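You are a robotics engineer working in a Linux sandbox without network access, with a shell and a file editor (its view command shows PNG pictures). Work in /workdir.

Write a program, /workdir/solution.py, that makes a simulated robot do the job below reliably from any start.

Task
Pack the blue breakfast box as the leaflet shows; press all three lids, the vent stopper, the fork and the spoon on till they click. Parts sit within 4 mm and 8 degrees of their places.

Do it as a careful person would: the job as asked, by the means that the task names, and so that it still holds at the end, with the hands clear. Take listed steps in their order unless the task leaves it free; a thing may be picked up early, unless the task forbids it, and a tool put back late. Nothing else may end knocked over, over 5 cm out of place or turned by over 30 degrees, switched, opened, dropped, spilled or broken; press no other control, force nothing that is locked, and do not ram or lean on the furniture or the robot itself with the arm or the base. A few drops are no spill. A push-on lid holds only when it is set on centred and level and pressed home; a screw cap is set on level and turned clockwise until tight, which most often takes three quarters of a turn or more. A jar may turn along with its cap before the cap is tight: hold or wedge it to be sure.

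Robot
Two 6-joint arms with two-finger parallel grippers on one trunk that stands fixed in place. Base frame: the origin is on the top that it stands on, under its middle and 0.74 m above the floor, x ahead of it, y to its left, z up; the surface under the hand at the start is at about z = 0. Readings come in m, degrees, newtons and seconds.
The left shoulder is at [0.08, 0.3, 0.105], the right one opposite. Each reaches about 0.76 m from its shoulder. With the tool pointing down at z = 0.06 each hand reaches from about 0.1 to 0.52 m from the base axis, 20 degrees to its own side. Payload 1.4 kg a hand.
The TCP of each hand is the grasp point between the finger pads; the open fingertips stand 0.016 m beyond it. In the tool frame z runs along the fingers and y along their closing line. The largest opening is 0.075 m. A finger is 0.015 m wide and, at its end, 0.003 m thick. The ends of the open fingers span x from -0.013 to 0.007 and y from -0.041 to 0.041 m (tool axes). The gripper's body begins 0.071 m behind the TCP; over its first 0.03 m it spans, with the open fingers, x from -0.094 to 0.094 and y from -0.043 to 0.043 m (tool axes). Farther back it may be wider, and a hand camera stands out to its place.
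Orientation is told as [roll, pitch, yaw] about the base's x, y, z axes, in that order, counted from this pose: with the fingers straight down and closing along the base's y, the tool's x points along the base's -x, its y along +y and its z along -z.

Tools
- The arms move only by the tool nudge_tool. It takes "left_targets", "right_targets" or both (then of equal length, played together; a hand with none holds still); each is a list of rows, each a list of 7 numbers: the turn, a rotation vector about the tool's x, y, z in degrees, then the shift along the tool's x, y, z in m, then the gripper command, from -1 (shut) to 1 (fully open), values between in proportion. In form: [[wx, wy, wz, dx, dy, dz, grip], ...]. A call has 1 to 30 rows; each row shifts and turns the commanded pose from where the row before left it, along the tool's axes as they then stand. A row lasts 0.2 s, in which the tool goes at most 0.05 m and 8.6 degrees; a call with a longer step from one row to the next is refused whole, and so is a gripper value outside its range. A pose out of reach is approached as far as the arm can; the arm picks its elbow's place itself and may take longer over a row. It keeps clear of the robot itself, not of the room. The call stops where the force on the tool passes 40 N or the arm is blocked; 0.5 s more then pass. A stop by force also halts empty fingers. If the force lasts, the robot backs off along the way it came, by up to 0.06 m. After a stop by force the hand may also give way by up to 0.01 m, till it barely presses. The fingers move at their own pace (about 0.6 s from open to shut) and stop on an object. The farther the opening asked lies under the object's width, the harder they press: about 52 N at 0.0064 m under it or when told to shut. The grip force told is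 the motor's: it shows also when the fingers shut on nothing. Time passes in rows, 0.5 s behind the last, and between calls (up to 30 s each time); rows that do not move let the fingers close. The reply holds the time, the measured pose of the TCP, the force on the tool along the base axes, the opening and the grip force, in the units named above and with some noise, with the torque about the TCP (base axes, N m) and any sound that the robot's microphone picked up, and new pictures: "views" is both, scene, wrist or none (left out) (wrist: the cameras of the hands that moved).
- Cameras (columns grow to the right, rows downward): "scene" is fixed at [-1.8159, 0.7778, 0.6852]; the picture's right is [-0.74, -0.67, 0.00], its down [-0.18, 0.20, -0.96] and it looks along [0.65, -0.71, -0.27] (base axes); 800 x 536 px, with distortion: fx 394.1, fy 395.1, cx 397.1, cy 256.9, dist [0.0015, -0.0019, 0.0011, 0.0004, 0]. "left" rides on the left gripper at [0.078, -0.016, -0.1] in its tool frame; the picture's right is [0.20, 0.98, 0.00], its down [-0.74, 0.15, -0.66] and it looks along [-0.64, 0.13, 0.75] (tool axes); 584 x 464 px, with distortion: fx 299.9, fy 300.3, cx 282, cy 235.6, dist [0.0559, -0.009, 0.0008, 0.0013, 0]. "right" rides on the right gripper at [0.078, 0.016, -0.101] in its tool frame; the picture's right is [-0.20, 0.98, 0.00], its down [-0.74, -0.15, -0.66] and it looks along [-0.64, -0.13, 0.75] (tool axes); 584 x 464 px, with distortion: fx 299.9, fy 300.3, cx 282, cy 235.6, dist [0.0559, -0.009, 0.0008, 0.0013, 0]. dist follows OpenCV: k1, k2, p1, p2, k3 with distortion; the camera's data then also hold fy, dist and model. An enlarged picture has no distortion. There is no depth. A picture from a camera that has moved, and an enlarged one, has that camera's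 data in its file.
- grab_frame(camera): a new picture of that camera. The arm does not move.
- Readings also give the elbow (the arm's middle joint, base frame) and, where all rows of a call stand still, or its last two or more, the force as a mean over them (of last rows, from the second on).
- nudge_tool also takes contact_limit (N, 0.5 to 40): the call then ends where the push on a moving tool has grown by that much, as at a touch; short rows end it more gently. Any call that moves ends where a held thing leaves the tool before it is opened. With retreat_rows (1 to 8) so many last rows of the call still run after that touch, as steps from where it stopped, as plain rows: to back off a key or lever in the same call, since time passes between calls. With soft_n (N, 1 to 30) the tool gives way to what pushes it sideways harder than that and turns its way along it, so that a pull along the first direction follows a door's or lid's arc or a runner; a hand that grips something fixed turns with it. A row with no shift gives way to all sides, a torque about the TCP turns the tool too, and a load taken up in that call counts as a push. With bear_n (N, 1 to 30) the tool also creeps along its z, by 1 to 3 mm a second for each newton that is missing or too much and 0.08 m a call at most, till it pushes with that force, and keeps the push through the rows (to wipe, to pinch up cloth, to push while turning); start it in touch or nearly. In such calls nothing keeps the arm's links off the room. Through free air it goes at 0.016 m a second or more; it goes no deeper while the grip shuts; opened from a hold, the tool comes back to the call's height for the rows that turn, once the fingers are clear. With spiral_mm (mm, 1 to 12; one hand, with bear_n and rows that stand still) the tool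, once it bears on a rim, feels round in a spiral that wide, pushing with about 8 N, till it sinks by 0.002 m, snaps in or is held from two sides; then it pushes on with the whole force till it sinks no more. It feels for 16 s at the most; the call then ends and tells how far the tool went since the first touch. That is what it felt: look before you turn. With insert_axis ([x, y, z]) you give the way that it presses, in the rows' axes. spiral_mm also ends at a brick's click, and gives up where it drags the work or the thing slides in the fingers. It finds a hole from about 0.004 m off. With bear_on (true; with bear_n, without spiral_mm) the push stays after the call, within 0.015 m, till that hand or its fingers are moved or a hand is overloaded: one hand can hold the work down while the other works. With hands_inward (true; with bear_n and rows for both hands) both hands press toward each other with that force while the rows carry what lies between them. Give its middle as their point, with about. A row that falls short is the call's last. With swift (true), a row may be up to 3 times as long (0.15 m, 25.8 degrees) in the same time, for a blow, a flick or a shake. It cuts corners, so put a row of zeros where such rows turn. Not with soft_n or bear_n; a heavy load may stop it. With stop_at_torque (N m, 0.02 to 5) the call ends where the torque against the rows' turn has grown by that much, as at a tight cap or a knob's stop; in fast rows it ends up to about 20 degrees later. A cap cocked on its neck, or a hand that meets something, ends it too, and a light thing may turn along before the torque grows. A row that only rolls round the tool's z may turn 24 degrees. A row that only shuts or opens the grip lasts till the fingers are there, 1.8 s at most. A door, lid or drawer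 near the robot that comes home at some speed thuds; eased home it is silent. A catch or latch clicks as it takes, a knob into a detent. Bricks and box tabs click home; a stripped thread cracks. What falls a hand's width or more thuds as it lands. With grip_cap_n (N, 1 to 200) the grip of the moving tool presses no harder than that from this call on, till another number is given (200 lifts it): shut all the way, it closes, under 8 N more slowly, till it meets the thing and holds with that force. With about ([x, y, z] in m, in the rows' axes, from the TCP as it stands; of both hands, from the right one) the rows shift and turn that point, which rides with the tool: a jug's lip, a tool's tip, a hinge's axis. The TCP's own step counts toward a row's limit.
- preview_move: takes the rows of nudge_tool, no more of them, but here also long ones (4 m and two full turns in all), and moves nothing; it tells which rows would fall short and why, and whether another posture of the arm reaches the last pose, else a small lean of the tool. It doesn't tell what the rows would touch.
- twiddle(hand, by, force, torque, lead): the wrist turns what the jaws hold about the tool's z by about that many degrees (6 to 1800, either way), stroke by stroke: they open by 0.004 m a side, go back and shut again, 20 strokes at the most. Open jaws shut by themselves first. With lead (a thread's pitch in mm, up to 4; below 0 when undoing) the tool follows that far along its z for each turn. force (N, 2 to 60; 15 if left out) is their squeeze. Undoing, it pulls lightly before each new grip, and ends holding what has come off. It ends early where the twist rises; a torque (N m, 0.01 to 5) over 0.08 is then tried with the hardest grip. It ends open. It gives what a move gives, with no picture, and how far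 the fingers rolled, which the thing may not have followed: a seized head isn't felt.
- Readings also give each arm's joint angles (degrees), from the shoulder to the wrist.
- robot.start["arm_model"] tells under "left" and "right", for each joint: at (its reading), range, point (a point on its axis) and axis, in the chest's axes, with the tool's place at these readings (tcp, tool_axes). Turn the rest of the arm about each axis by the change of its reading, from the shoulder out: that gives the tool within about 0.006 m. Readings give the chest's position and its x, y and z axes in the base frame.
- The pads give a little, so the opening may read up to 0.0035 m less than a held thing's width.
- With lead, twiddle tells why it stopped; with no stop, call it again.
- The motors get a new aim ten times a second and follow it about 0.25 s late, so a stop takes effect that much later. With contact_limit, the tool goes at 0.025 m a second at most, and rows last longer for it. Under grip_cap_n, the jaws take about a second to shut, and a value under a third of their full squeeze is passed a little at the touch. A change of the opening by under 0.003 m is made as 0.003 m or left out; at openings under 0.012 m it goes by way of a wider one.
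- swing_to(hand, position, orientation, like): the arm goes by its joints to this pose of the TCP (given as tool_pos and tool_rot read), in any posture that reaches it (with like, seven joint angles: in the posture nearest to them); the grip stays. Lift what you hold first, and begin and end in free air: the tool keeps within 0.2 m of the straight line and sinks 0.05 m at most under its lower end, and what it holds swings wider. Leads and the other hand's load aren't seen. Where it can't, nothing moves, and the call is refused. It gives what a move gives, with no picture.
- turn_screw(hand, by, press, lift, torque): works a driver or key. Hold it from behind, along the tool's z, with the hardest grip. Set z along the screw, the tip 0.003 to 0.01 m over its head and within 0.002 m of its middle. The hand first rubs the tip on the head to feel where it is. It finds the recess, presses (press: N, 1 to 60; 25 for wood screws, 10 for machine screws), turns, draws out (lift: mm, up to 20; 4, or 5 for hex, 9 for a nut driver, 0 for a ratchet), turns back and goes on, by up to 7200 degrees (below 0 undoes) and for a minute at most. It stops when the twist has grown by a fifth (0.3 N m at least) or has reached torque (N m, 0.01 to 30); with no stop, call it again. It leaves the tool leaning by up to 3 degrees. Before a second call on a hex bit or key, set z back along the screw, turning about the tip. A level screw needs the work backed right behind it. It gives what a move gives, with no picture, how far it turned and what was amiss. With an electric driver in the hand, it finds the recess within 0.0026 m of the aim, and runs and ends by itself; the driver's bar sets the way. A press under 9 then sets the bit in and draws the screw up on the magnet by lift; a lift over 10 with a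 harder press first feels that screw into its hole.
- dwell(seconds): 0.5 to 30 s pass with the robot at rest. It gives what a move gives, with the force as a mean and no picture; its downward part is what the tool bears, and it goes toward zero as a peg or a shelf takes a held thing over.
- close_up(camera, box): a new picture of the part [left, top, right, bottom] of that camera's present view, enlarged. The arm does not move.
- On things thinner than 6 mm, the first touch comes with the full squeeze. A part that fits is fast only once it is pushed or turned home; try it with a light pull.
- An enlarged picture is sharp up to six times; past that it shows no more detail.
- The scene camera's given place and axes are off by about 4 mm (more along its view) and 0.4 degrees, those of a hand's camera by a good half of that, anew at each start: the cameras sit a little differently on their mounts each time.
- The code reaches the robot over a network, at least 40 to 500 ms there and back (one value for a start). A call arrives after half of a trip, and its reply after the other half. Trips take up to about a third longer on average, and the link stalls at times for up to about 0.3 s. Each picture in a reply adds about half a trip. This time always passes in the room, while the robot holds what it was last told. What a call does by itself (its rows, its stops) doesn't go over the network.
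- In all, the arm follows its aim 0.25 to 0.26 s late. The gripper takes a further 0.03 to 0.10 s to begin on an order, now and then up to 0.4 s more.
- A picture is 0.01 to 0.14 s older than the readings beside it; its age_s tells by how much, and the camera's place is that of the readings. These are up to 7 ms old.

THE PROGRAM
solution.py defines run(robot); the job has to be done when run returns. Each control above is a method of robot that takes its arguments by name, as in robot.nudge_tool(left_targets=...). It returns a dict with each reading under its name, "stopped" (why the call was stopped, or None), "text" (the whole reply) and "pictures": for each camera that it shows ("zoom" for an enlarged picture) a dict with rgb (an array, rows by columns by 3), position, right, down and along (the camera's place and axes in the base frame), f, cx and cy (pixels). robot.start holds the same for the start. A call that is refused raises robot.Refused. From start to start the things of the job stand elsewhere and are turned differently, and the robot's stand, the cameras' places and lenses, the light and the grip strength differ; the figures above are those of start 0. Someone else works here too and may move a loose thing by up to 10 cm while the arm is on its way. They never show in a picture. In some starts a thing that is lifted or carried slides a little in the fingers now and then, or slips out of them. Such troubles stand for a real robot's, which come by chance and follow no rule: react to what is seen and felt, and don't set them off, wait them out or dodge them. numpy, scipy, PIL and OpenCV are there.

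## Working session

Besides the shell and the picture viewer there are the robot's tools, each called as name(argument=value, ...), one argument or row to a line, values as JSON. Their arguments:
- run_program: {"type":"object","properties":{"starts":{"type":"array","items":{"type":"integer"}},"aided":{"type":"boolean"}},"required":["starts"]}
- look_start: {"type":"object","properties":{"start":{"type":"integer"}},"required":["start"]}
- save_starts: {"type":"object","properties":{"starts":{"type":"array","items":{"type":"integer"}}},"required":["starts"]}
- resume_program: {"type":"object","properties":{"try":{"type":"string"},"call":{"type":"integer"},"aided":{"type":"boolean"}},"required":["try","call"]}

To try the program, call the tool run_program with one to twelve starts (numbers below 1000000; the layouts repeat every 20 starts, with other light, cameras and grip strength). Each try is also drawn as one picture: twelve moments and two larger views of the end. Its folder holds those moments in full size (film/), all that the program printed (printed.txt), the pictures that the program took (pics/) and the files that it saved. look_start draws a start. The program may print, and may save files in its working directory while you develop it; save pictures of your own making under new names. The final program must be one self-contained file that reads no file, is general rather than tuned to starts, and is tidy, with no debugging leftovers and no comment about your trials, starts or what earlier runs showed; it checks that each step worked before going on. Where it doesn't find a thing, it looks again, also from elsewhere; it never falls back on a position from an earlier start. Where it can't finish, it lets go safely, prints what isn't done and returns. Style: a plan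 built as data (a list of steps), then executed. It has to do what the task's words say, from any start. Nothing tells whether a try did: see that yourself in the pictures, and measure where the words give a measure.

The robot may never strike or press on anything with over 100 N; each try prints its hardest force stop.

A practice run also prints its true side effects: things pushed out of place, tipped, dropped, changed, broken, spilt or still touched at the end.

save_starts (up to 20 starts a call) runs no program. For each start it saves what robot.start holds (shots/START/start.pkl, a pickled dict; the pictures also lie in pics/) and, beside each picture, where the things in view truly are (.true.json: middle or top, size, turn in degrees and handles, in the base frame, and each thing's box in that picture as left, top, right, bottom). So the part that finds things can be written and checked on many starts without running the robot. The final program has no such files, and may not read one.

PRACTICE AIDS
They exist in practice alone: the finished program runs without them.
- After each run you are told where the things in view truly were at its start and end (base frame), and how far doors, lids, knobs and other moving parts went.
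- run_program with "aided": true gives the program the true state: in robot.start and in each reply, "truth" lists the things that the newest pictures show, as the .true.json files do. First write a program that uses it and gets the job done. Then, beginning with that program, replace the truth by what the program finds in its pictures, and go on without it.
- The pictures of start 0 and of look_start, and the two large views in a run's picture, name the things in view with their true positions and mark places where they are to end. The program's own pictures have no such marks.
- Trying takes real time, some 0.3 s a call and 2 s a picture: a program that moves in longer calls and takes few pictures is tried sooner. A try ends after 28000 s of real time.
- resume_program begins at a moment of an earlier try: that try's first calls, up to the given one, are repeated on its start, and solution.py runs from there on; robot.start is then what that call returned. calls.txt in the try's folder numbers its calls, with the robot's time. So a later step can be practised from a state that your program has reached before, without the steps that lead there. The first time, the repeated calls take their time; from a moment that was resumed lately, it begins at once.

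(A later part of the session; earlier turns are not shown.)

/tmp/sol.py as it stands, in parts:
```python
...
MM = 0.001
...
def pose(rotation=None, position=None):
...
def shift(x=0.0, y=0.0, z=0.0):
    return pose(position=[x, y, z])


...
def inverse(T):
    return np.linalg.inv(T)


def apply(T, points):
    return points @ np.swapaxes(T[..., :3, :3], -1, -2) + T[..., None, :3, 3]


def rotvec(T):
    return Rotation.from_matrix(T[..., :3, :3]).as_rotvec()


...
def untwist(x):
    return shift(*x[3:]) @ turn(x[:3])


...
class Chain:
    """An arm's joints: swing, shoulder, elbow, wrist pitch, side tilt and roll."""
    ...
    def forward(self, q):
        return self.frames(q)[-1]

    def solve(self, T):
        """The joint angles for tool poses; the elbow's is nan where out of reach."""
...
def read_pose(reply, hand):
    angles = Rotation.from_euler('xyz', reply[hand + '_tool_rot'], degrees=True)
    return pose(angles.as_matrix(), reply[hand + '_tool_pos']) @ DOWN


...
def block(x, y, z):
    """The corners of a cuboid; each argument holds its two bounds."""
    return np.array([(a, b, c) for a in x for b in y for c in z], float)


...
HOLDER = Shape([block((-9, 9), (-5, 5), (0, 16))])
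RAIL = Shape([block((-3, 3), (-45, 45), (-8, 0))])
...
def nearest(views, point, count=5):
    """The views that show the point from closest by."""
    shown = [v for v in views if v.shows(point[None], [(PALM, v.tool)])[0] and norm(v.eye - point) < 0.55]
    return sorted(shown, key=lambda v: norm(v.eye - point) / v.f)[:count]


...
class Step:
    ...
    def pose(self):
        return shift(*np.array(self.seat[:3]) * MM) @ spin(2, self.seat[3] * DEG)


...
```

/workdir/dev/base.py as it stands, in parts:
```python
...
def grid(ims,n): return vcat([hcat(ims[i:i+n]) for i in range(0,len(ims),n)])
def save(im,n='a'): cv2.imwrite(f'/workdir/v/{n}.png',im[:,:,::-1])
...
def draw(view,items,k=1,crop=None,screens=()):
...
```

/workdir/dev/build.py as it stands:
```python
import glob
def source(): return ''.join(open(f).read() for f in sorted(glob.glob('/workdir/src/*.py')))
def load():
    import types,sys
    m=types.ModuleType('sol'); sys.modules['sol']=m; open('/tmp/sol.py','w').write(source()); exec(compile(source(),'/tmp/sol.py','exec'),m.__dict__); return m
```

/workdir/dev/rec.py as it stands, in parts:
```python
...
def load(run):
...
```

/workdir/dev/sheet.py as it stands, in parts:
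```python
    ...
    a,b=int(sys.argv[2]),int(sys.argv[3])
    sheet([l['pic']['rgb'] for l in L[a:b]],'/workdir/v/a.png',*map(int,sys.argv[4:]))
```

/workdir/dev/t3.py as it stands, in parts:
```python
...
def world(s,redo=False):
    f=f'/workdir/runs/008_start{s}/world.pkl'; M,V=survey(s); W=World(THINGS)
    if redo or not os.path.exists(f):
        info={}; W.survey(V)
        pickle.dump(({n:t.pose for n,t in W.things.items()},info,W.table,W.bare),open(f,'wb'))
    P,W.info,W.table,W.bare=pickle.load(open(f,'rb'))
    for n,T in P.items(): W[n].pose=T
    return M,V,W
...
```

```bash
cd /workdir; ./lg 010_start13 34 400 150 | grep -v -E '^ \.[0-9]+ t[0-9]+ [lr] n[0-9]{2} \[' | sed -E 's/ t[0-9]+ / /' | head -190
```

```text
#34/16 carry long divider left 0.7119 False
#38/17 sight long divider [-0.1 -0.0 -0.2 0.7 -1.0 0.2] match 0.97 seen 256 merit 0.83
 .39 l n5 [426.9 331.5 81.2] F [4. 0. 2.] w13.3 g0 
#40/18 sight long divider [-0.1 0.0 -0.0 -0.0 -0.5 0.1] match 0.87 seen 210 merit 0.72
 .41 l n2 conta=15 [426.4 330.5 75.5] F [6. 0. 1.] w13.3 g0 
 .42 l n4 conta=15 [426.8 330.2 57.9] F [1. 0. 0.] w13.3 g0 
#42/18 down 0.868 [0.1 -0.4 0.1 0.3 -0.5 -0.9]
 .43 l n1 grip_=200 [426.6 329.7 57.7] F [0. 0. 1.] w2.0 g54 
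 .44 l n1 [426.6 329.7 57.7] F [1. 1. 2.] w2.0 g54 
 .45 l n6 [427.3 329.4 117.4] F [-4. -0. -2.] w2.0 g54 
#47/19 held long divider [0.3 0.1 -0.1 0.0 0.0 -0.5] match 0.97 seen 170 merit 0.77
#47/19 sight box [0.0 -0.1 0.1 -0.4 0.8 0.2] match 1.00 seen 372 merit 0.82
 .48 l n2 [364.3 115.5 110.4] F [4. -2. 2.] w2.0 g54 
#49/20 held long divider [0.0 0.0 -0.0 0.0 0.0 -0.2] match 0.98 seen 170 merit 0.78
#49/20 sight box [0.0 -0.1 -0.0 0.7 -0.3 0.4] match 1.00 seen 362 merit 0.82
 .50 l n1 conta=15 [364.8 114.9 108.4] F [2. -1. 1.] w2.0 g54 
 .51 l n12 conta=15 [363.7 115.3 53.6] F [1. -1. 0.] w2.0 g54 
#51/20 down 0.8083 [0.1 -0.0 -0.2 0.8 0.4 -0.8]
 .52 l n2 [363.5 115.6 53.7] F [3. -2. 1.] w2.0 g54 
 .53 l n1 [362.8 115.7 53.2] F [1. -1. 0.] w13.0 g0 
 .54 l n6 [362.4 117.9 114.3] F [-2. 0. -1.] w13.0 g0 
 .55 l n6 [365. 141.5 120.2] F [-2. 1. -1.] w75.0 g0 
#56/21 sight box [-0.0 0.1 0.2 -1.5 1.0 0.1] match 1.00 seen 395 merit 0.83
#56/21 by feel [0.1 -0.2 0.2 -0.5 -0.9 0.8]
#56/21 sight long divider [-0.0 0.0 -0.2 -0.0 0.2 0.0] match 1.00 seen 108 merit 0.71
#56/21 seated [-0.0 -0.0 -0.2 -0.7 -0.9 0.0]
#56/21 carry short divider left 0.4024 False
#58/22 sight short divider [-0.1 0.0 0.3 1.0 -0.1 0.1] match 0.91 seen 195 merit 0.79
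 .59 l n5 [250.7 332.5 82.1] F [0. -0. 2.] w13.4 g0 
#60/23 sight short divider [-0.1 -0.0 -0.2 0.7 -0.7 0.1] match 0.76 seen 150 merit 0.64
 .61 l n2 conta=15 [251.8 331.7 75.7] F [-0. -1. 1.] w13.4 g0 
 .62 l n4 conta=15 [250.7 331.1 57.8] F [0. 1. 1.] w13.4 g0 
#62/23 down 0.219 [-0.2 -0.2 -0.1 0.3 -0.3 -0.2]
 .63 l n1 grip_=200 [250.4 331.1 57.5] F [1. 0. 3.] w2.0 g54 
 .64 l n1 [250.4 331.1 57.5] F [1. -0. 3.] w2.0 g54 
 .65 l n6 [250.6 330.7 117.3] F [-0. -0. -2.] w2.0 g54 
#67/24 held short divider [0.2 0.5 -0.0 0.0 -0.1 -0.4] match 0.76 seen 102 merit 0.59
#67/24 sight box [-0.0 0.0 -0.3 -0.7 -1.9 -0.3] match 1.00 seen 290 merit 0.78
 .68 l n2 [338.4 88.3 111.8] F [4. -4. 1.] w2.0 g54 
#69/25 held short divider [0.1 0.0 -0.0 0.1 -0.0 -0.3] match 0.73 seen 102 merit 0.57
#69/25 sight box [-0.1 -0.0 0.1 0.8 -0.3 0.2] match 1.00 seen 285 merit 0.78
 .70 l n1 conta=15 [338.2 86.4 107. ] F [4. -2. 1.] w2.0 g54 
 .71 l n12 conta=15 [337.8 86.2 52.3] F [0. -0. 2.] w2.0 g54 
#71/25 down 0.3523 [-0.1 -0.2 0.0 -0.5 -0.4 -0.3]
 .72 l n2 [337.2 85.3 52.7] F [-1. 1. -1.] w2.0 g54 
 .73 l n1 [337.4 85.4 52.5] F [-0. 2. -0.] w13.0 g0 
 .74 l n6 [337.1 86.3 113.3] F [-0. 1. -2.] w13.0 g0 
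 .75 l n4 [322.9 45.6 119.3] F [0. 0. 0.] w75.0 g0 
#76/26 sight box [-0.0 0.0 -0.1 -1.1 1.4 -0.1] match 1.00 seen 266 merit 0.76
#76/26 by feel [0.3 0.2 -0.1 0.9 1.7 0.8]
#76/26 sight short divider [-0.0 0.0 0.1 0.8 0.0 0.0] match 1.00 seen 62 merit 0.68
#76/26 seated [-0.0 -0.0 0.1 0.1 1.7 0.0]
#76/26 carry red pot left 1.555 False
#78/27 sight red pot [0.0 -0.0 0.1 2.1 -0.6 -0.3] match 1.00 seen 157 merit 0.87
 .79 l n6 [232.7 503.7 75. ] F [-1. -1. 2.] w51.0 g0 
#80/28 sight red pot [-0.0 -0.0 -0.3 -0.1 1.0 -0.6] match 1.00 seen 159 merit 0.87
 .81 l n2 conta=15 [234. 504.9 68. ] F [0. -0. 2.] w51.0 g0 
 .82 l n4 conta=15 [233. 505.2 51.9] F [-1. 0. 1.] w51.0 g0 
#82/28 down 0.6581 [0.2 0.1 -0.1 -0.1 0.0 -0.6]
 .83 l n1 grip_=10 [233.1 504.8 51.1] F [0. -0. -1.] w40.3 g7 
 .84 l n1 [233.1 504.8 51.1] F [0. 0. -0.] w40.3 g7 
 .85 l n6 [233.4 504. 110. ] F [-2. -1. -3.] w40.3 g7 
#87/29 held red pot [-0.1 -0.3 0.0 -1.0 0.4 0.5] match 0.91 seen 175 merit 0.80
#87/29 sight box [0.0 -0.1 -0.0 2.4 -0.4 -0.1] match 0.96 seen 274 merit 0.74
 .88 l n3 [308.7 74.4 102.9] F [-0. 1. 0.] w40.3 g7 
#89/30 held red pot [-0.1 -0.1 0.0 0.0 0.0 -0.0] match 0.94 seen 175 merit 0.82
#89/30 sight box [0.2 0.3 0.2 0.4 -0.9 -0.6] match 0.91 seen 273 merit 0.70
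 .90 l n2 conta=15 [308.9 73.9 97.3] F [0. -0. 0.] w40.3 g7 
 .91 l n11 conta=15 [308.7 71.8 45.8] F [0. -0. 2.] w40.3 g8 
#91/30 down -0.4951 [0.2 -0.2 -0.5 0.4 -1.3 0.4]
 .92 l n2 [308.2 71.3 45.6] F [0. 1. 3.] w40.3 g7 
 .93 l n1 [308.2 71.3 44.6] F [-0. -0. -2.] w44.2 g0 
 .94 l n6 [308.5 71.1 104.8] F [-0. 1. -2.] w44.2 g0 
 .95 l n4 [338.4 93.9 113.5] F [-4. 2. -2.] w75.0 g0 
#96/31 sight box [-0.0 0.0 -0.0 -2.7 1.5 0.6] match 1.00 seen 436 merit 0.84
#96/31 by feel [-0.3 0.0 0.4 -1.6 -1.3 -0.7]
#96/31 sight red pot [0.0 -0.0 0.0 -0.5 -0.3 1.1] match 1.00 seen 133 merit 0.84
#96/31 seated [0.0 -0.0 0.0 -2.1 -1.3 1.1]
#96/31 carry green pot left 2.004 False
#98/32 sight green pot [-0.0 0.0 -0.4 -0.1 -1.5 -0.3] match 1.00 seen 158 merit 0.87
 .99 l n5 [451.9 208.3 61.9] F [0. -1. 2.] w54.0 g0 
#100/33 sight green pot [0.0 0.0 -0.4 0.1 -1.6 -0.3] match 1.00 seen 160 merit 0.87
 .101 l n2 conta=15 [451.6 207.2 56.9] F [4. -1. 1.] w51.0 g0 
 .102 l n4 conta=15 [451. 206.5 39.1] F [0. -0. 2.] w51.0 g0 
#102/33 down -0.954 [-0.0 0.1 0.2 -0.9 -0.7 1.1]
 .103 l n1 grip_=10 [450.8 207.2 38.4] F [-0. -1. 0.] w40.3 g8 
 .104 l n1 [450.8 207.2 38.4] F [-0. 0. 1.] w40.3 g6 
 .105 l n6 [451.6 207.4 96.8] F [-1. -0. -1.] w40.3 g8 
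#106/33 setback stopped in row 6 (left hand): the held thing left the tool; the commanded pose is now the measured one
 .108 l n1 [370.3 77.6 111.6] F [-2. 2. -1.] w13.0 g0 
 .109 l n6 [371.7 78.1 171.7] F [-4. 2. -3.] w13.0 g0 
#109/33 setback the green pot is not in the hand
#109/33 carry green pot left 2.329 False
 .110 l n6 [370.2 78.1 173.9] F [6. -3. 3.] w75.0 g0 
#111/34 sight green pot [0.0 -0.0 0.0 0.3 -1.4 0.0] match 0.00 seen 157 merit 0.00
 .112 l n1 [370.3 77.9 174.3] F [-1. 0. -2.] w75.0 g0 
#112/34 find green pot
#114/35 found [490.8 232.8 5.4]
#114/35 setback the green pot was not where expected
#114/35 carry green pot left 2.987 False
#116/36 sight green pot [-1.1 -0.1 -0.4 -1.0 3.1 0.4] match 0.91 seen 136 merit 0.77
 .117 l n4 [473.9 229.3 78. ] F [-3. 1. -1.] w57.0 g0 
#118/37 sight green pot [0.2 0.2 0.0 0.3 0.4 0.3] match 0.79 seen 136 merit 0.67
 .119 l n2 conta=15 [475.9 227.3 73.3] F [0. 1. 0.] w51.0 g0 
 .120 l n6 conta=15 [475.2 228.7 48.2] F [0. 0. 1.] w51.0 g0 
#120/37 down -0.05032 [-0.2 -0.1 -0.1 -0.6 0.1 0.1]
 .121 l n1 grip_=10 [476. 228.3 49.1] F [0. -0. 3.] w41.3 g12 
 .122 l n1 [476. 228.3 49.1] F [1. 0. 4.] w41.3 g12 
 .123 l n6 [475.1 229.6 106. ] F [-0. -0. -4.] w37.8 g9 
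#125/38 held green pot [-0.2 0.3 0.0 0.2 0.6 -0.5] match 0.12 seen 186 merit 0.11
#125/38 sight box [-0.1 -0.0 -0.2 1.9 -1.4 -0.0] match 1.00 seen 222 merit 0.73
 .126 l n3 [372.3 75.3 103.3] F [2. -0. -1.] w37.2 g6 
#127/39 held green pot [-0.2 -0.4 0.0 0.5 0.5 0.1] match 0.13 seen 188 merit 0.11
#127/39 sight box [-0.1 -0.0 -0.0 0.2 0.5 0.0] match 0.92 seen 238 merit 0.69
 .128 l n2 conta=15 [372.2 75.5 97.2] F [2. -1. 1.] w37.2 g7 
 .129 l n11 conta=15 [371.9 75.7 48.8] F [3. -2. 9.] w35.6 g8 
#129/39 down 2.065 [0.0 -0.7 0.2 -0.9 0.4 -1.9]
 .130 l n2 [372.1 75.9 49.2] F [4. -4. 7.] w35.6 g9 
 .131 l n1 [371.8 75.6 48.3] F [1. -1. 2.] w39.6 g0 
 .132 l n6 [373.5 75. 110.2] F [-3. 2. -2.] w39.6 g0 
 .133 l n9 [388.1 109.6 118.3] F [5. -1. 2.] w74.6 g0 
#134/40 sight box [0.1 -0.1 0.3 -0.4 0.6 0.1] match 1.00 seen 425 merit 0.84
#134/40 by feel [0.8 0.0 -0.2 -0.6 1.3 2.5]
#134/40 sight green pot [-0.0 -0.0 0.0 -3.9 0.2 -0.1] match 0.26 seen 133 merit 0.22
#134/40 carry red pot lid left 2.728 False
#136/41 sight red pot lid [-0.0 0.0 0.0 1.8 -0.7 -0.7] match 0.89 seen 254 merit 0.81
 .137 l n6 [486.3 407.5 53.1] F [1. -1. 1.] w59.6 g0 
#138/42 sight red pot lid [0.0 0.0 -0.0 -0.2 1.5 -0.8] match 0.78 seen 237 merit 0.70
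 .139 l n2 conta=15 [484.9 407.8 45.2] F [4. 2. 0.] w59.6 g0 
 .140 l n3 conta=15 [485.1 407.6 34.9] F [-0. -0. 1.] w59.6 g0 
#140/42 down 0.7812 [0.1 -0.1 0.2 -0.6 0.1 -0.8]
 .141 l n1 grip_=200 [484.9 407.3 34.6] F [3. 1. 2.] w47.5 g54 
 .142 l n1 [484.9 407.3 34.6] F [2. 1. 3.] w47.5 g54 
 .143 l n6 [485.7 408. 94.9] F [-3. -2. -2.] w47.5 g54 
#146/43 held red pot lid [-0.1 0.3 0.0 1.5 -0.1 0.5] match 0.80 seen 181 merit 0.70
#146/43 sight box [-0.0 -0.0 -0.2 -0.2 -1.0 -0.4] match 0.96 seen 210 merit 0.69
 .147 l n5 [311.1 72. 72. ] F [-1. 0. -0.] w47.5 g54 
#148/44 held red pot lid [-0.1 -0.5 0.0 0.1 0.0 0.2] match 0.94 seen 165 merit 0.82
#148/44 sight box [0.0 0.0 0.3 0.5 0.5 -0.0] match 0.73 seen 366 merit 0.60
 .149 l n1 conta=15 [311.5 72.1 67. ] F [-2. 1. -0.] w47.5 g54 
 .150 l n3 conta=15 [311.5 74. 63.3] F [-2. 2. 1.] w47.5 g54 stopped in row 3 (left hand): the force on the tool changed by as much as was asked;
 .151 l n2 [310.8 72.8 57.6] F [-3. 2. 1.] w47.5 g54 
 .152 l n1 conta=15 [310.6 73. 57.1] F [-3. 3. 4.] w47.5 g54 
#152/44 down 1.961 [0.3 0.1 -0.1 0.7 0.2 -2.0]
 .153 l n3 [310.1 72.5 56. ] F [2. 0. 12.] w47.5 g54 
 .154 l n3 [309.7 72.4 55.3] F [3. -0. 18.] w47.5 g54 
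 .155 l n3 [308.6 72.9 53.9] F [1. 1. 24.] w47.5 g54 
 .156 l n3 [308. 73.7 51.5] F [2. 3. 28.] w47.5 g54 {'heard': 'snap'}
 .157 l n2 [309.3 73.1 55.2] F [-2. 1. 7.] w47.5 g54 
#157/44 pressed True [1.7 0.3 -0.2 2.0 0.2 0.2]
 .158 l n1 [307.2 74.5 52.1] F [-0. 1. 1.] w53.3 g0 
 .159 l n3 [308. 75.1 85.1] F [-3. 1. -2.] w53.3 g0 
 .160 l n6 [330.5 101.1 129.4] F [-0. -0. -1.] w75.0 g0 
#161/45 sight box [0.0 -0.0 -0.1 -2.0 -0.1 0.6] match 1.00 seen 422 merit 0.84
#161/45 by feel [0.2 -1.7 0.2 0.9 -2.0 -0.1]
#161/45 sight red pot lid [0.0 -0.0 -0.0 1.8 1.1 1.7] match 1.00 seen 301 merit 0.93
#161/45 seated [-0.0 0.0 -0.0 -0.6 -0.4 1.7]
#161/45 carry green pot lid left 1.797 False
#163/46 sight green pot lid [0.0 -0.0 0.0 0.4 0.9 0.0] match 0.86 seen 254 merit 0.79
 .164 l n6 [316.7 417.9 50.9] F [-1. 0. 2.] w58.0 g0 
#165/47 sight green pot lid [0.1 0.0 -0.1 0.4 -0.6 -0.2] match 0.89 seen 237 merit 0.81
 .166 l n2 conta=15 [316.4 418.2 41.3] F [-2. -3. -1.] w58.0 g0 
 .167 l n2 conta=15 [316.7 416.7 32.7] F [1. 0. 1.] w58.0 g0 
#167/47 down 1.109 [0.2 0.1 0.3 0.8 -0.5 -1.1]
 .168 l n1 grip_=200 [316.8 416.3 32. ] F [0. 0. -0.] w47.2 g54 
 .169 l n1 [316.8 416.3 32. ] F [-0. -0. 2.] w47.2 g55 
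 .170 l n6 [317.2 414.4 91.4] F [1. -0. -2.] w47.2 g55 
#172/48 held green pot lid [0.0 0.0 0.0 0.5 -0.0 -0.0] match 0.79 seen 168 merit 0.69
#172/48 sight box [-0.1 0.0 -0.2 0.8 -0.4 -0.6] match 0.95 seen 229 merit 0.70
 .173 l n5 [371.7 76.4 70.1] F [-0. 1. 1.] w47.2 g54 
#174/49 held green pot lid [0.1 -0.5 -0.0 0.4 -0.0 -0.6] match 0.84 seen 166 merit 0.73
#174/49 sight box [-0.0 0.0 0.1 0.2 -0.4 -0.2] match 0.96 seen 264 merit 0.73
 .175 l n2 conta=15 [370.6 76.1 64.8] F [0. -1. 3.] w47.2 g54 
 .176 l n3 conta=15 [369.2 76.1 62.3] F [-4. 2. 2.] w47.2 g54 stopped in row 3 (left hand): the force on the tool changed by as much as was asked
 .177 l n2 [370.5 75.7 60.6] F [1. 1. 12.] w47.2 g55 
#177/49 down 8.696 [0.3 0.5 -0.0 1.8 -0.1 -8.7]
 .178 l n3 [369.5 75.2 60.5] F [3. -1. 14.] w47.2 g54 
 .179 l n3 [368.7 75.4 59.5] F [2. -0. 20.] w47.2 g54 
 .180 l n3 [367.9 75.6 58.6] F [2. 0. 25.] w47.2 g54 
 .181 l n3 [366.1 75.9 57.2] F [2. 1. 28.] w47.2 g53 
 .182 l n3 [365. 76.2 54.6] F [2. 1. 29.] w47.2 g54 
 .183 l n3 [364.1 76.2 52.6] F [4. 1. 33.] w47.2 g54 
 .184 l n3 [363.3 75.6 60.2] F [-0. 2. 14.] w47.2 g54 stopped in row 3 (left hand): the force on the tool passed its limit at 43 N (the readings 
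 .185 l n2 [363.3 75.6 60.2] F [0. 3. 14.] w47.2 g54 {'stops so far': '1, the hardest at 43 N'}
#185/49 pressed False [2.1 1.4 -0.2 9.0 -0.2 -8.0]
 .186 l n1 [363.5 75.7 62.6] F [2. 0. -0.] w53.2 g0 {'stops so far': '1, the hardest at 43 N'}
 .187 l n3 [364.4 76. 87.6] F [0. -0. -2.] w53.2 g0 {'stops so far': '1, the hardest at 43 N'}
 .188 l n1 [363.8 76. 96.9] F [-1. 0. -2.] w53.2 g0 {'stops so far': '1, the hardest at 43 N'}
 .189 l n9 [379.3 106.8 139. ] F [6. -1. 2.] w75.0 g0 {'stops so far': '1, the hardest at 43 N'}
#190/50 sight box [0.1 -0.1 0.1 -0.9 0.6 0.7] match 1.00 seen 470 merit 0.85
```

```bash
cd /workdir; cat dev/base.py dev/rec.py; ls runs/010_start13 runs/010_start13/pics | head -30; cat py
```

```text
import os; os.environ['OMP_NUM_THREADS']=os.environ['OPENBLAS_NUM_THREADS']='1'
import sys,pickle,time,glob,json
import numpy as np,cv2
cv2.setNumThreads(1)
import build,rec; S=build.load()
from sol import *
np.set_printoptions(precision=2,suppress=True,linewidth=200)
SURV=(0,1,2,3,4,5,6,8,9,10,13,15); HANDS=('left','right'); U6=np.r_[[DEG]*3,[MM]*3]
def hcat(ims):
    H=max(i.shape[0] for i in ims); return np.hstack([np.pad(i,((0,H-i.shape[0]),(0,4),(0,0))) for i in ims])
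def vcat(ims):
    W=max(i.shape[1] for i in ims); return np.vstack([np.pad(i,((0,4),(0,W-i.shape[1]),(0,0))) for i in ims])
def grid(ims,n): return vcat([hcat(ims[i:i+n]) for i in range(0,len(ims),n)])
def save(im,n='a'): cv2.imwrite(f'/workdir/v/{n}.png',im[:,:,::-1])
def survey(s,redo=False):
    run=f'/workdir/runs/008_start{s}'; st,calls=rec.load(run); M={h:Model(st,h) for h in HANDS}
    V=[View(M[k['camera']],rec.withrgb(r)['pictures']['zoom'],0.075) for n,k,r in calls if n=='close_up']
    if redo or not os.path.exists(run+'/cal.pkl'):
        t=time.time(); cnt=calibrate([V[:8],V[8:]]); print(s,cnt,'%.1fs'%(time.time()-t))
        pickle.dump(([(m.errors,m.wood) for m in M.values()],[v.camera for v in V]),open(run+'/cal.pkl','wb'))
    E,C=pickle.load(open(run+'/cal.pkl','rb'))
    for m,(e,w) in zip(M.values(),E): m.set(e); m.wood=w
    for v,c in zip(V,C): v.place(c)
    return M,V
def truth(s):
    out={}
    for f in glob.glob(f'/workdir/shots/{s}/pics/*.true.json'):
        for t in json.load(open(f))['things']: out[(t['name'],tuple(t['centre']))]=t
    return list(out.values())
def draw(view,items,k=1,crop=None,screens=()):
    im=view.rgb; x0=y0=0
    if crop is not None:
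        p=view.pixels(crop); x0,y0=np.clip(p.min(0)-8,0,view.size-10).astype(int); x1,y1=np.clip(p.max(0)+8,10,view.size).astype(int); im=im[y0:max(y1,y0+9),x0:max(x1,x0+9)]
        if k>20: k=k/max(im.shape[:2])
    im=cv2.resize(im,None,fx=k,fy=k,interpolation=cv2.INTER_CUBIC)
    for sh,T in items:
        i,o,outer=sh.edges(apply(inverse(T),view.eye)[0]); P=apply(T,sh.points[i]); ok=view.shows(P,list(screens))
        for p,u in zip((view.pixels(P[ok])-[x0,y0]+0.5)*k-0.5,outer[ok]): cv2.circle(im,(int(p[0]*8),int(p[1]*8)),7,(0,255,255) if u else (255,0,255),-1,cv2.LINE_AA,3)
    return im
"""Records the robot's replies so that a try can be replayed offline."""
import pickle,glob,cv2,numpy as np
def strip(r):
    r=dict(r); r['pictures']={c:{k:v for k,v in p.items() if k!='rgb'} for c,p in r.get('pictures',{}).items()}; return r
class Rec:
    def __init__(s,robot):
        s._r=robot; s.Refused=robot.Refused; s.start=robot.start; s.f=open('calls.pkl','wb'); pickle.dump(strip(robot.start),s.f); s.n=0; s.npic=0
    def __getattr__(s,name):
        def call(**k):
            s.n+=1
            try: r=getattr(s._r,name)(**k)
            except s.Refused as e:
                pickle.dump((name,k,str(e)),s.f); s.f.flush(); raise
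            if r.get('pictures'): s.npic+=1
            pickle.dump((name,k,strip(r)),s.f); s.f.flush(); return r
        return call
def load(run):
    out=[]
    with open(run+'/calls.pkl','rb') as f:
        try:
            while True: out.append(pickle.load(f))
        except (EOFError,pickle.UnpicklingError): pass
    files=sorted(glob.glob(run+'/pics/*_zoom.png'),key=lambda f:int(f.split('/')[-1].split('_')[0])); i=0
    for name,k,r in out[1:]:
        if isinstance(r,dict) and 'zoom' in r['pictures']:
            r['pictures']['zoom']['file']=files[i] if i<len(files) else None; i+=1
    return out[0],out[1:]
def withrgb(r):
    r=dict(r); r['pictures']={c:dict(p,rgb=cv2.imread(p['file'])[:,:,::-1].copy()) for c,p in r['pictures'].items()}; return r
class End(BaseException): pass
class Replay:
    class Refused(Exception): pass
    def __init__(s,run,stop=None):
        s.start,s.calls=load(run); s.n=0; s.npic=0; s.stop=stop
    def __getattr__(s,name):
        def call(**k):
            if s.n>=len(s.calls) or (s.stop and s.n>=s.stop): raise End()
            nm,kk,r=s.calls[s.n]; s.n+=1
            if nm!=name: raise End(f'call {s.n}: {name} but recorded {nm}')
            if isinstance(r,str): raise s.Refused(r)
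            if r.get('pictures'): s.npic+=1
            return withrgb(r)
        return call
runs/010_start13:
calls.pkl
calls.txt
film
film.png
log.txt
pics
printed.txt
solution.py
source.py

runs/010_start13/pics:
000_left.json
000_left.png
000_right.json
000_right.png
000_scene.json
000_scene.png
002_zoom.json
002_zoom.png
005_zoom.json
005_zoom.png
007_zoom.json
007_zoom.png
009_zoom.json
009_zoom.png
014_zoom.json
014_zoom.png
016_zoom.json
016_zoom.png
#!/bin/bash
cd /workdir/dev; PYTHONPATH=$PYTHONPATH:/workdir/dev exec python "$@"
```

```bash
cd /workdir; cat > dev/sh.py <<'EOF'
"""sh.py run n1 n2 ... : shows the program's pictures (numbers as in the log, from 1)"""
import sys,glob,cv2,numpy as np
run=sys.argv[1]; fs=sorted(glob.glob(f'/workdir/runs/{run}/pics/*zoom.png'))
ims=[]
for a in sys.argv[2:]:
    im=cv2.imread(fs[int(a)-1]); im=cv2.resize(im,(584,464),interpolation=cv2.INTER_AREA); cv2.putText(im,a,(8,24),0,0.8,(0,255,255),2); ims.append(im)
c=3 if len(ims)>4 else 2
while len(ims)%c: ims.append(ims[0]*0)
out=np.vstack([np.hstack(ims[i:i+c]) for i in range(0,len(ims),c)])
if out.shape[1]>1500: out=cv2.resize(out,None,fx=1500/out.shape[1],fy=1500/out.shape[1],interpolation=cv2.INTER_AREA)
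cv2.imwrite('/workdir/v/a.png',out)
EOF
./py sh.py 010_start13 33 35 36 37 38 40
```

```text
(no output)
```

View /workdir/v/a.png

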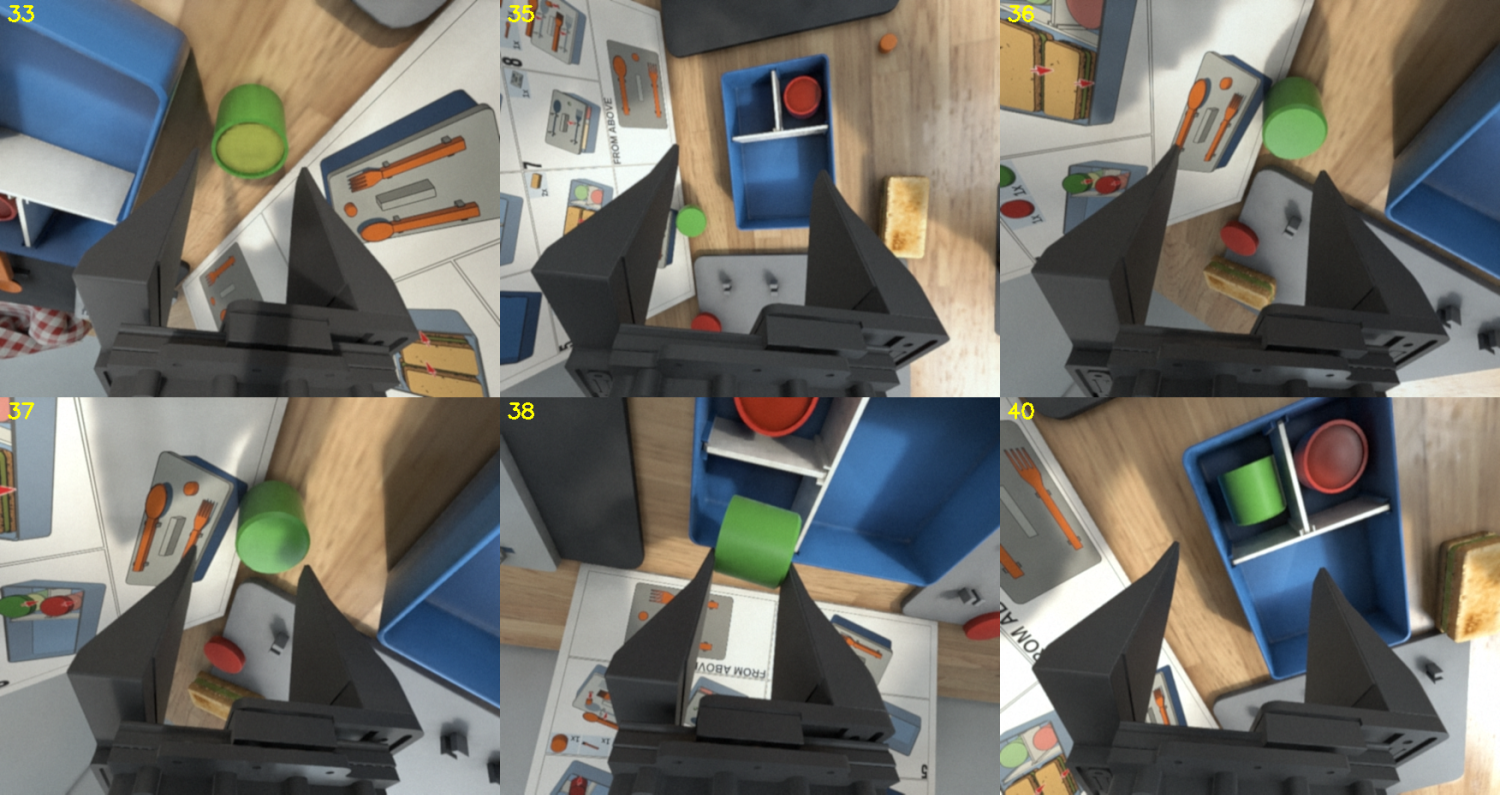

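```bash
cd /workdir; ./lg 010_start13 105 108 400; cat > dev/c.py <<'EOF'
import sys,rec,numpy as np
st,calls=rec.load('/workdir/runs/'+sys.argv[1])
for n in sys.argv[2:]:
    name,k,r=calls[int(n)-1]
    print(name,{a:(np.round(b,3).tolist() if 'targets' in a else b) for a,b in k.items()})
    print(r['text'][:900] if isinstance(r,dict) else r)
EOF
./py c.py 010_start13 106 | cut -c1-900; ls runs/010_start13/film; tail -30 runs/010_start13/printed.txt | cut -c1-400; ./lg 010_start13 190 400 150 | grep '^#'
```

```text
 .105 t180 l n6 [451.6 207.4 96.8] F [-1. -0. -1.] w40.3 g8 
 .106 t182 l n35 [337.1 237.2 188. ] F [2. -1. 2.] w18.1 g0 stopped in row 6 (left hand): the held thing left the tool; the commanded pose is now the {'stopped in row 6 (left hand)': 'the held thing left the tool; the commanded pose is now the measured one'}
#106/33 setback stopped in row 6 (left hand): the held thing left the tool; the commanded pose is now the measured one
 .107 t186 l n18 [370.1 77.5 111.7] F [-3. 2. -1.] w0.0 g0 
 .108 t187 l n1 [370.3 77.6 111.6] F [-2. 2. -1.] w13.0 g0 
nudge_tool {'left_targets': [[-0.623, -0.42, 0.13, 0.006, -0.015, -0.022, -1.0], [-0.623, -0.42, 0.13, 0.006, -0.016, -0.021, -1.0], [-0.623, -0.42, 0.13, 0.007, -0.017, -0.019, -1.0], [-0.623, -0.42, 0.13, 0.008, -0.017, -0.018, -1.0], [-0.623, -0.42, 0.13, 0.009, -0.018, -0.016, -1.0], [-0.623, -0.42, 0.13, 0.009, -0.018, -0.014, -1.0], [-0.623, -0.42, 0.13, 0.01, -0.019, -0.012, -1.0], [-0.623, -0.42, 0.13, 0.01, -0.019, -0.011, -1.0], [-0.623, -0.42, 0.13, 0.011, -0.019, -0.009, -1.0], [-0.159, 0.5, -4.073, -0.002, -0.005, 0.0, -1.0], [-0.213, 0.475, -4.071, -0.001, -0.005, 0.0, -1.0], [-0.264, 0.444, -4.069, -0.001, -0.005, 0.0, -1.0], [-0.31, 0.408, -4.067, -0.001, -0.005, 0.0, -1.0], [-0.353, 0.368,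 -4.066, -0.001, -0.005, 0.0, -1.0], [-0.39, 0.323, -4.064, -0.001, -0.005, 0.0, -1.0], [-0.423, 0.275, -4.063, -0.001, -0.005, 0.0, -1.0], [-0.45, 0.223, -4.062, -0.001, -0.005, 0.0, -
t: 182.2
left_tool_pos: [0.3371, 0.2372, 0.188]
left_tool_rot: [4.2, -14.5, -71.9]
left_ft_force: [2.3, -1.2, 1.6]
left_torque: [-0.02, -0.06, 0.05]
left_width: 0.0181
left_gripper_force: 0.1
left_joint angles: [14.3, -1.0, 0.0, 90.3, 79.3, 80.2, -56.1]
left_elbow: [0.0749, 0.2961, 0.369]
right_tool_pos: [0.1689, -0.4554, 0.2078]
right_tool_rot: [0.1, -14.1, -55.4]
right_ft_force: [0.0, 0.5, -0.1]
right_torque: [0.0, 0.01, 0.0]
right_width: 0.075
right_gripper_force: 0.1
right_joint angles: [-55.1, -17.6, 0.0, 99.3, 84.2, 90.0, 0.3]
right_elbow: [0.0258, -0.2509, 0.3571]
left joints allow a turn about the tool's z of: [60.0, -190.0]
chest position: [0.0, 0.0002, 0.1051]
chest axes: [[1.0, 0.0, 0.0], [0.0, 1.0, 0.0], [0.0, 0.0, 1.0]]
head pan, tilt: [17.7, 51.6]
stopped in row 6 (left hand): the held thing left the tool; the commanded pose is now the measured one
00_0s.png
01_19s.png
02_40s.png
03_80s.png
04_100s.png
05_122s.png
06_147s.png
07_173s.png
08_204s.png
09_253s.png
10_296s.png
11_331s.png
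not done: second sandwich
#190/50 sight box [0.1 -0.1 0.1 -0.9 0.6 0.7] match 1.00 seen 470 merit 0.85
#190/50 by feel [-1.9 -1.6 0.2 -1.5 -9.3 8.1]
#190/50 sight green pot lid [0.1 0.0 0.1 2.1 1.6 2.7] match 0.39 seen 258 merit 0.36
#190/50 seated [0.0 0.1 0.1 -2.5 -6.8 2.7]
#190/50 carry first sandwich left 2.673 False
#192/51 sight first sandwich [0.0 0.1 -0.1 0.5 1.3 1.1] match 0.51 seen 260 merit 0.45
#194/52 sight first sandwich [0.0 0.1 -0.3 1.1 -2.0 0.5] match 0.43 seen 252 merit 0.37
#196/52 down -0.6723 [0.1 -0.0 -0.1 0.8 -0.9 0.5]
#201/53 held first sandwich [-0.1 -0.0 0.4 0.0 1.9 0.1] match 0.28 seen 174 merit 0.23
#201/53 sight box [0.0 0.0 -0.3 -0.7 -4.1 -0.2] match 0.93 seen 319 merit 0.74
#203/54 held first sandwich [0.0 0.3 -0.1 -0.0 0.2 -0.3] match 0.31 seen 174 merit 0.25
#203/54 sight box [-0.0 0.0 0.0 -0.0 -0.4 -0.1] match 0.83 seen 405 merit 0.69
#205/54 down 0.9071 [-0.3 -0.2 -0.0 -1.2 1.1 -0.7]
#210/55 sight box [0.0 0.0 0.1 -0.3 5.3 0.2] match 1.00 seen 336 merit 0.80
#210/55 by feel [0.6 -0.3 0.1 2.3 2.3 0.8]
#210/55 sight first sandwich [0.0 -0.0 -0.8 1.3 -3.5 0.6] match 0.51 seen 229 merit 0.44
#210/55 seated [0.0 0.0 -0.8 5.8 3.5 0.7]
#210/55 carry second sandwich left inf False
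```

```bash
cd /workdir; python - <<'EOF'
import json,glob
d=json.load(open(sorted(glob.glob('shots/13/pics/*left.true.json'))[0]))
print(d.keys())
for t in d['things'][:20]: print(json.dumps(t)[:330])
EOF
cat dev/t3.py | head -40; ls runs | tr '\n' ' '
```

```text
dict_keys(['time_s', 'things'])
{"name": "blue breakfast box", "centre": [0.344, 0.14, 0.028], "size": [0.192, 0.124, 0.056], "yaw": -90.0, "tilt": 0, "foot_top_z": [0.0, 0.056], "box": [-24, -7, 193, 146]}
{"name": "long divider", "centre": [0.404, 0.328, 0.033], "size": [0.007, 0.116, 0.046], "yaw": -90.0, "tilt": 0, "foot_top_z": [0.01, 0.056], "box": [306, 43, 371, 239]}
{"name": "short divider", "centre": [0.259, 0.33, 0.033], "size": [0.07, 0.003, 0.046], "yaw": 0.0, "tilt": 0, "foot_top_z": [0.01, 0.056]}
{"name": "green dip pot", "centre": [0.452, 0.211, 0.018], "size": [0.042, 0.042, 0.036], "yaw": -44.0, "tilt": 0, "foot_top_z": [0.0, 0.036], "box": [117, 144, 191, 216]}
{"name": "red dip pot", "centre": [0.234, 0.495, 0.028], "size": [0.042, 0.042, 0.036], "yaw": -90.0, "tilt": 0, "foot_top_z": [0.01, 0.046]}
{"name": "toasted sandwich", "centre": [0.456, 0.479, 0.026], "size": [0.098, 0.044, 0.031], "yaw": 20.0, "tilt": 0, "foot_top_z": [0.01, 0.041], "box": [442, 166, 546, 285]}
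{"name": "toasted sandwich", "centre": [0.202, 0.235, 0.016], "size": [0.098, 0.044, 0.031], "yaw": 86.0, "tilt": 0, "foot_top_z": [0.0, 0.031]}
{"name": "green pot lid", "centre": [0.314, 0.41, 0.015], "size": [0.048, 0.048, 0.01], "yaw": -90.0, "tilt": 0, "foot_top_z": [0.01, 0.021], "box": [461, -8, 571, 55]}
{"name": "red pot lid", "centre": [0.483, 0.4, 0.015], "size": [0.048, 0.048, 0.01], "yaw": 87.0, "tilt": 0, "foot_top_z": [0.01, 0.021], "box": [350, 211, 408, 252]}
{"name": "box lid", "centre": [0.439, -0.186, 0.026], "size": [0.199, 0.131, 0.031], "yaw": -89.0, "tilt": 0, "foot_top_z": [0.01, 0.041]}
{"name": "orange vent stopper", "centre": [0.212, 0.031, 0.009], "size": [0.018, 0.018, 0.017], "yaw": -47.0, "tilt": 0, "foot_top_z": [0.0, 0.017]}
{"name": "orange fork", "centre": [0.234, -0.109, 0.023], "size": [0.137, 0.024, 0.009], "yaw": -90.0, "tilt": 0, "foot_top_z": [0.018, 0.027]}
{"name": "orange spoon", "centre": [0.294, -0.108, 0.023], "size": [0.137, 0.031, 0.009], "yaw": -90.0, "tilt": 0, "foot_top_z": [0.018, 0.027]}
{"name": "napkin", "centre": [0.326, -0.42, 0.024], "corners": [[0.217, -0.445, 0.006], [0.367, -0.516, 0.008], [0.412, -0.39, 0.01], [0.207, -0.333, 0.003]], "top_z": 0.079, "own_corners": [[0.333, -0.435, 0.001], [0.389, -0.501, 0.005], [0.402, -0.429, 0.031], [0.207, -0.333, 0.003]], "lies_open": 0.23}
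{"name": "grey packing board", "centre": [0.344, 0.435, 0.013], "size": [0.3, 0.3, 0.026], "yaw": -90.0, "tilt": 0, "foot_top_z": [0.0, 0.026], "box": [252, -8, 591, 261]}
{"name": "black packing board", "centre": [0.344, -0.155, 0.009], "size": [0.3, 0.3, 0.018], "yaw": -90.0, "tilt": 0, "foot_top_z": [0.0, 0.018]}
from base import *
import sol
NAMES={'one board':'packing board','other board':'packing board','box':'breakfast box','first sandwich':'sandwich','second sandwich':'sandwich','red pot':'red dip pot','green pot':'green dip pot','stopper':'vent stopper'}
def err(s,th):
    c=[t for t in truth(s) if t['name'].endswith(NAMES.get(th.name,th.name))]
    if not c: return None
    t=min(c,key=lambda t:norm(np.array(t['centre'])-th.middle)); d=(th.middle-t['centre'])/MM
    off={'short divider':90,'leaflet':-90}.get(th.name,0)
    dy=wrap(yaw_of(th.pose)-(t['yaw']-off)*DEG,th.kind.period)/DEG if th.kind.period else 0
    return np.r_[d,dy,lean_of(th.pose)/DEG,t['tilt']]
def world(s,redo=False):
    f=f'/workdir/runs/008_start{s}/world.pkl'; M,V=survey(s); W=World(THINGS)
    if redo or not os.path.exists(f):
        info={}; W.survey(V)
        pickle.dump(({n:t.pose for n,t in W.things.items()},info,W.table,W.bare),open(f,'wb'))
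    P,W.info,W.table,W.bare=pickle.load(open(f,'rb'))
    for n,T in P.items(): W[n].pose=T
    return M,V,W
if __name__=='__main__':
  for s in [int(a) for a in sys.argv[1:]] or SURV:
    t0=time.time(); M,V,W=world(s,True); E={n:err(s,t) for n,t in W.things.items() if t.pose is not None}; E={n:e for n,e in E.items() if e is not None}
    good=[n for n in E if 'board' not in n and n!='leaflet']; P=np.array([W[n].middle for n in good])/MM
    A=np.zeros((2*len(P),3)); A[0::2,0]=1; A[1::2,1]=1; A[0::2,2]=-P[:,1]; A[1::2,2]=P[:,0]; b=np.array([E[n][:2] for n in good]).ravel()
    x=least_squares(lambda x:A@x-b,np.zeros(3),loss='soft_l1').x
    print('start',s,'gauge',x[:2],'%.2f deg %.0fs'%(x[2]/DEG,time.time()-t0))
    for n,t in W.things.items():
        if t.pose is None: print('   MISSING',n); continue
        if n in E:
            e=E[n].copy(); p=t.middle/MM; e[:2]-=[x[0]-x[2]*p[1],x[1]+x[2]*p[0]]; e[3]-=x[2]/DEG*(t.kind.period>0)
            if 'board' in n: e[2]=0
            if np.abs(e[:3]).max()>2.2 or abs(e[3])>1.5 or abs(e[4]-e[5])>3: print('   ',n,e.round(1))
002_start1 003_start7 004_start7 005_start12 005_start7 006_start7 007_start7 008_start0 008_start1 008_start10 008_start13 008_start15 008_start2 008_start3 008_start4 008_start5 008_start6 008_start8 008_start9 009_start13 009_start2 010_start13 010_start2 
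```

```bash
cd /workdir; cat > dev/k1.py <<'EOF'
from base import *
st,calls=rec.load('/workdir/runs/010_start13'); h='left'; ch=Chain(st,h)
print(np.degrees(ch.limits).T)
def jac(q):
    T=ch.forward(q); J=[]
    for i in range(6):
        d=np.zeros(6); d[i]=1e-5; U=ch.forward(q+d); J.append(np.r_[rotvec(U@inverse(T)),U[:3,3]-T[:3,3]]/1e-5)
    return np.array(J).T
for a,b in ((152,156),(177,183)):
    aim=None
    for n in range(a,b+1):
        name,k,r=calls[n-1]
        if aim is None: aim=read_pose(calls[n-2][2],h)
        for row in k[h+'_targets']: aim=aim@untwist(np.r_[np.radians(row[:3]),row[3:6]])
        T=read_pose(r,h); q=ch.solve(T); tau=jac(q).T@np.r_[r[h+'_torque'],r[h+'_ft_force']]
        dq=ch.solve(aim)-q
        print(n,'dq',np.degrees(dq),'tau',tau,'K',(-tau/dq).round(0),'F',r[h+'_ft_force'],r[h+'_torque'])
EOF
./py k1.py
```

```text
[[-173.  -88.    2.  -88.  -88. -118.]
 [ 148.  118.  175.   88.   88.  118.]]
152 dq [-0.12  0.34 -0.04 -0.18 -0.33 -0.03] tau [ 0.03 -1.32 -0.    0.91  0.05  0.14] K [ 15. 222.  -2. 291.  10. 290.] F [-2.6, 2.6, 4.5] [-0.03, -0.07, -0.03]
153 dq [-0.    0.37  0.37 -0.56 -0.23  0.  ] tau [ 0.56 -3.88 -3.1  -0.09  0.14 -0.02] K [7179.  594.  478.  -10.   34.  223.] F [2.0, 0.4, 11.9] [0.0, -0.06, 0.0]
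154 dq [-0.09  0.57  0.83 -1.25 -0.52 -0.07] tau [ 0.67 -5.94 -4.92 -0.26  0.23 -0.06] K [428. 602. 338. -12.  26. -48.] F [3.3, -0.3, 18.3] [0.11, -0.1, -0.01]
155 dq [-0.12  0.95  0.89 -1.7  -0.66 -0.09] tau [ 0.46 -7.51 -5.39  0.48  0.46  0.01] K [216. 454. 347.  16.  40.   7.] F [1.2, 0.9, 23.8] [0.15, -0.1, -0.04]
156 dq [-0.23  1.11  1.01 -2.15 -0.79 -0.2 ] tau [ 1.2  -8.86 -6.22  0.71  0.18  0.06] K [297. 457. 353.  19.  13.  19.] F [2.2, 2.9, 28.3] [0.24, -0.14, -0.02]
177 dq [-0.09  0.21  0.56 -1.01 -0.53 -0.05] tau [ 0.33 -4.25 -2.65  0.26  0.13 -0.01] K [ 220. 1143.  270.   15.   14.   -8.] F [0.6, 0.6, 11.6] [0.07, -0.09, 0.01]
178 dq [ 0.08  0.23  0.73 -1.   -0.14 -0.02] tau [ 0.31 -5.3  -3.95 -0.31  0.23 -0.07] K [-231. 1315.  308.  -18.   93. -203.] F [2.8, -1.0, 14.2] [0.09, -0.1, -0.01]
179 dq [ 0.01  0.55  0.89 -1.45 -0.36  0.02] tau [ 0.23 -7.4  -4.98  0.14  0.39 -0.05] K [-1501.   765.   320.     5.    62.   143.] F [1.8, -0.5, 20.2] [0.14, -0.13, -0.02]
180 dq [-0.09  0.95  0.96 -1.83 -0.67  0.03] tau [ 0.57 -8.93 -5.91  0.31  0.44 -0.07] K [348. 541. 352.  10.  38. 139.] F [2.2, 0.2, 24.6] [0.15, -0.09, 0.01]
181 dq [-0.14  1.07  1.27 -2.63 -1.03 -0.11] tau [  0.61 -10.06  -6.36   0.65   0.55  -0.04] K [248. 539. 286.  14.  31. -19.] F [1.5, 0.9, 27.9] [0.12, -0.11, 0.0]
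182 dq [-0.16  1.37  1.1  -2.79 -1.17 -0.12] tau [  0.92 -10.55  -6.83   0.51   0.47   0.01] K [331. 440. 356.  11.  23.   7.] F [2.5, 1.3, 29.2] [0.11, -0.13, -0.04]
183 dq [-0.17  1.41  1.45 -3.43 -1.33 -0.13] tau [  1.21 -11.98  -7.92   0.43   0.48   0.01] K [421. 487. 313.   7.  21.   3.] F [3.7, 1.4, 33.1] [0.12, -0.15, -0.04]
```

```bash
cd /workdir; cat > dev/t5.py <<'EOF'
from t3 import *
ims=[]
for s in (13,2):
    M,V,W=world(s)
    for n in ('long divider','short divider','fork'):
        th=W[n]; 
        for v in nearest(V,th.middle,2):
            if n=='fork': items=[(RAIL,th.pose@shift(x*MM,30*MM,0)) for x in (-57,12)]
            else: items=[(HOLDER,th.pose@shift(0,y*MM,0)) for y in ((-35,35) if n[0]=='l' else (-21,21))]
            ims.append(draw(v,items,330,apply(th.pose,block((-.07,.07),(-.07,.07),(0,.03)))))
    print(inverse(W['fork'].pose)@W['spoon'].pose)
save(grid(ims,4))
EOF
./py t5.py
```

```text
[[ 1.    0.    0.   -0.  ]
 [-0.    1.   -0.    0.06]
 [-0.    0.    1.   -0.  ]
 [ 0.    0.    0.    1.  ]]
[[ 1.   -0.   -0.   -0.  ]
 [ 0.    1.   -0.    0.06]
 [ 0.    0.    1.    0.  ]
 [ 0.    0.    0.    1.  ]]
```

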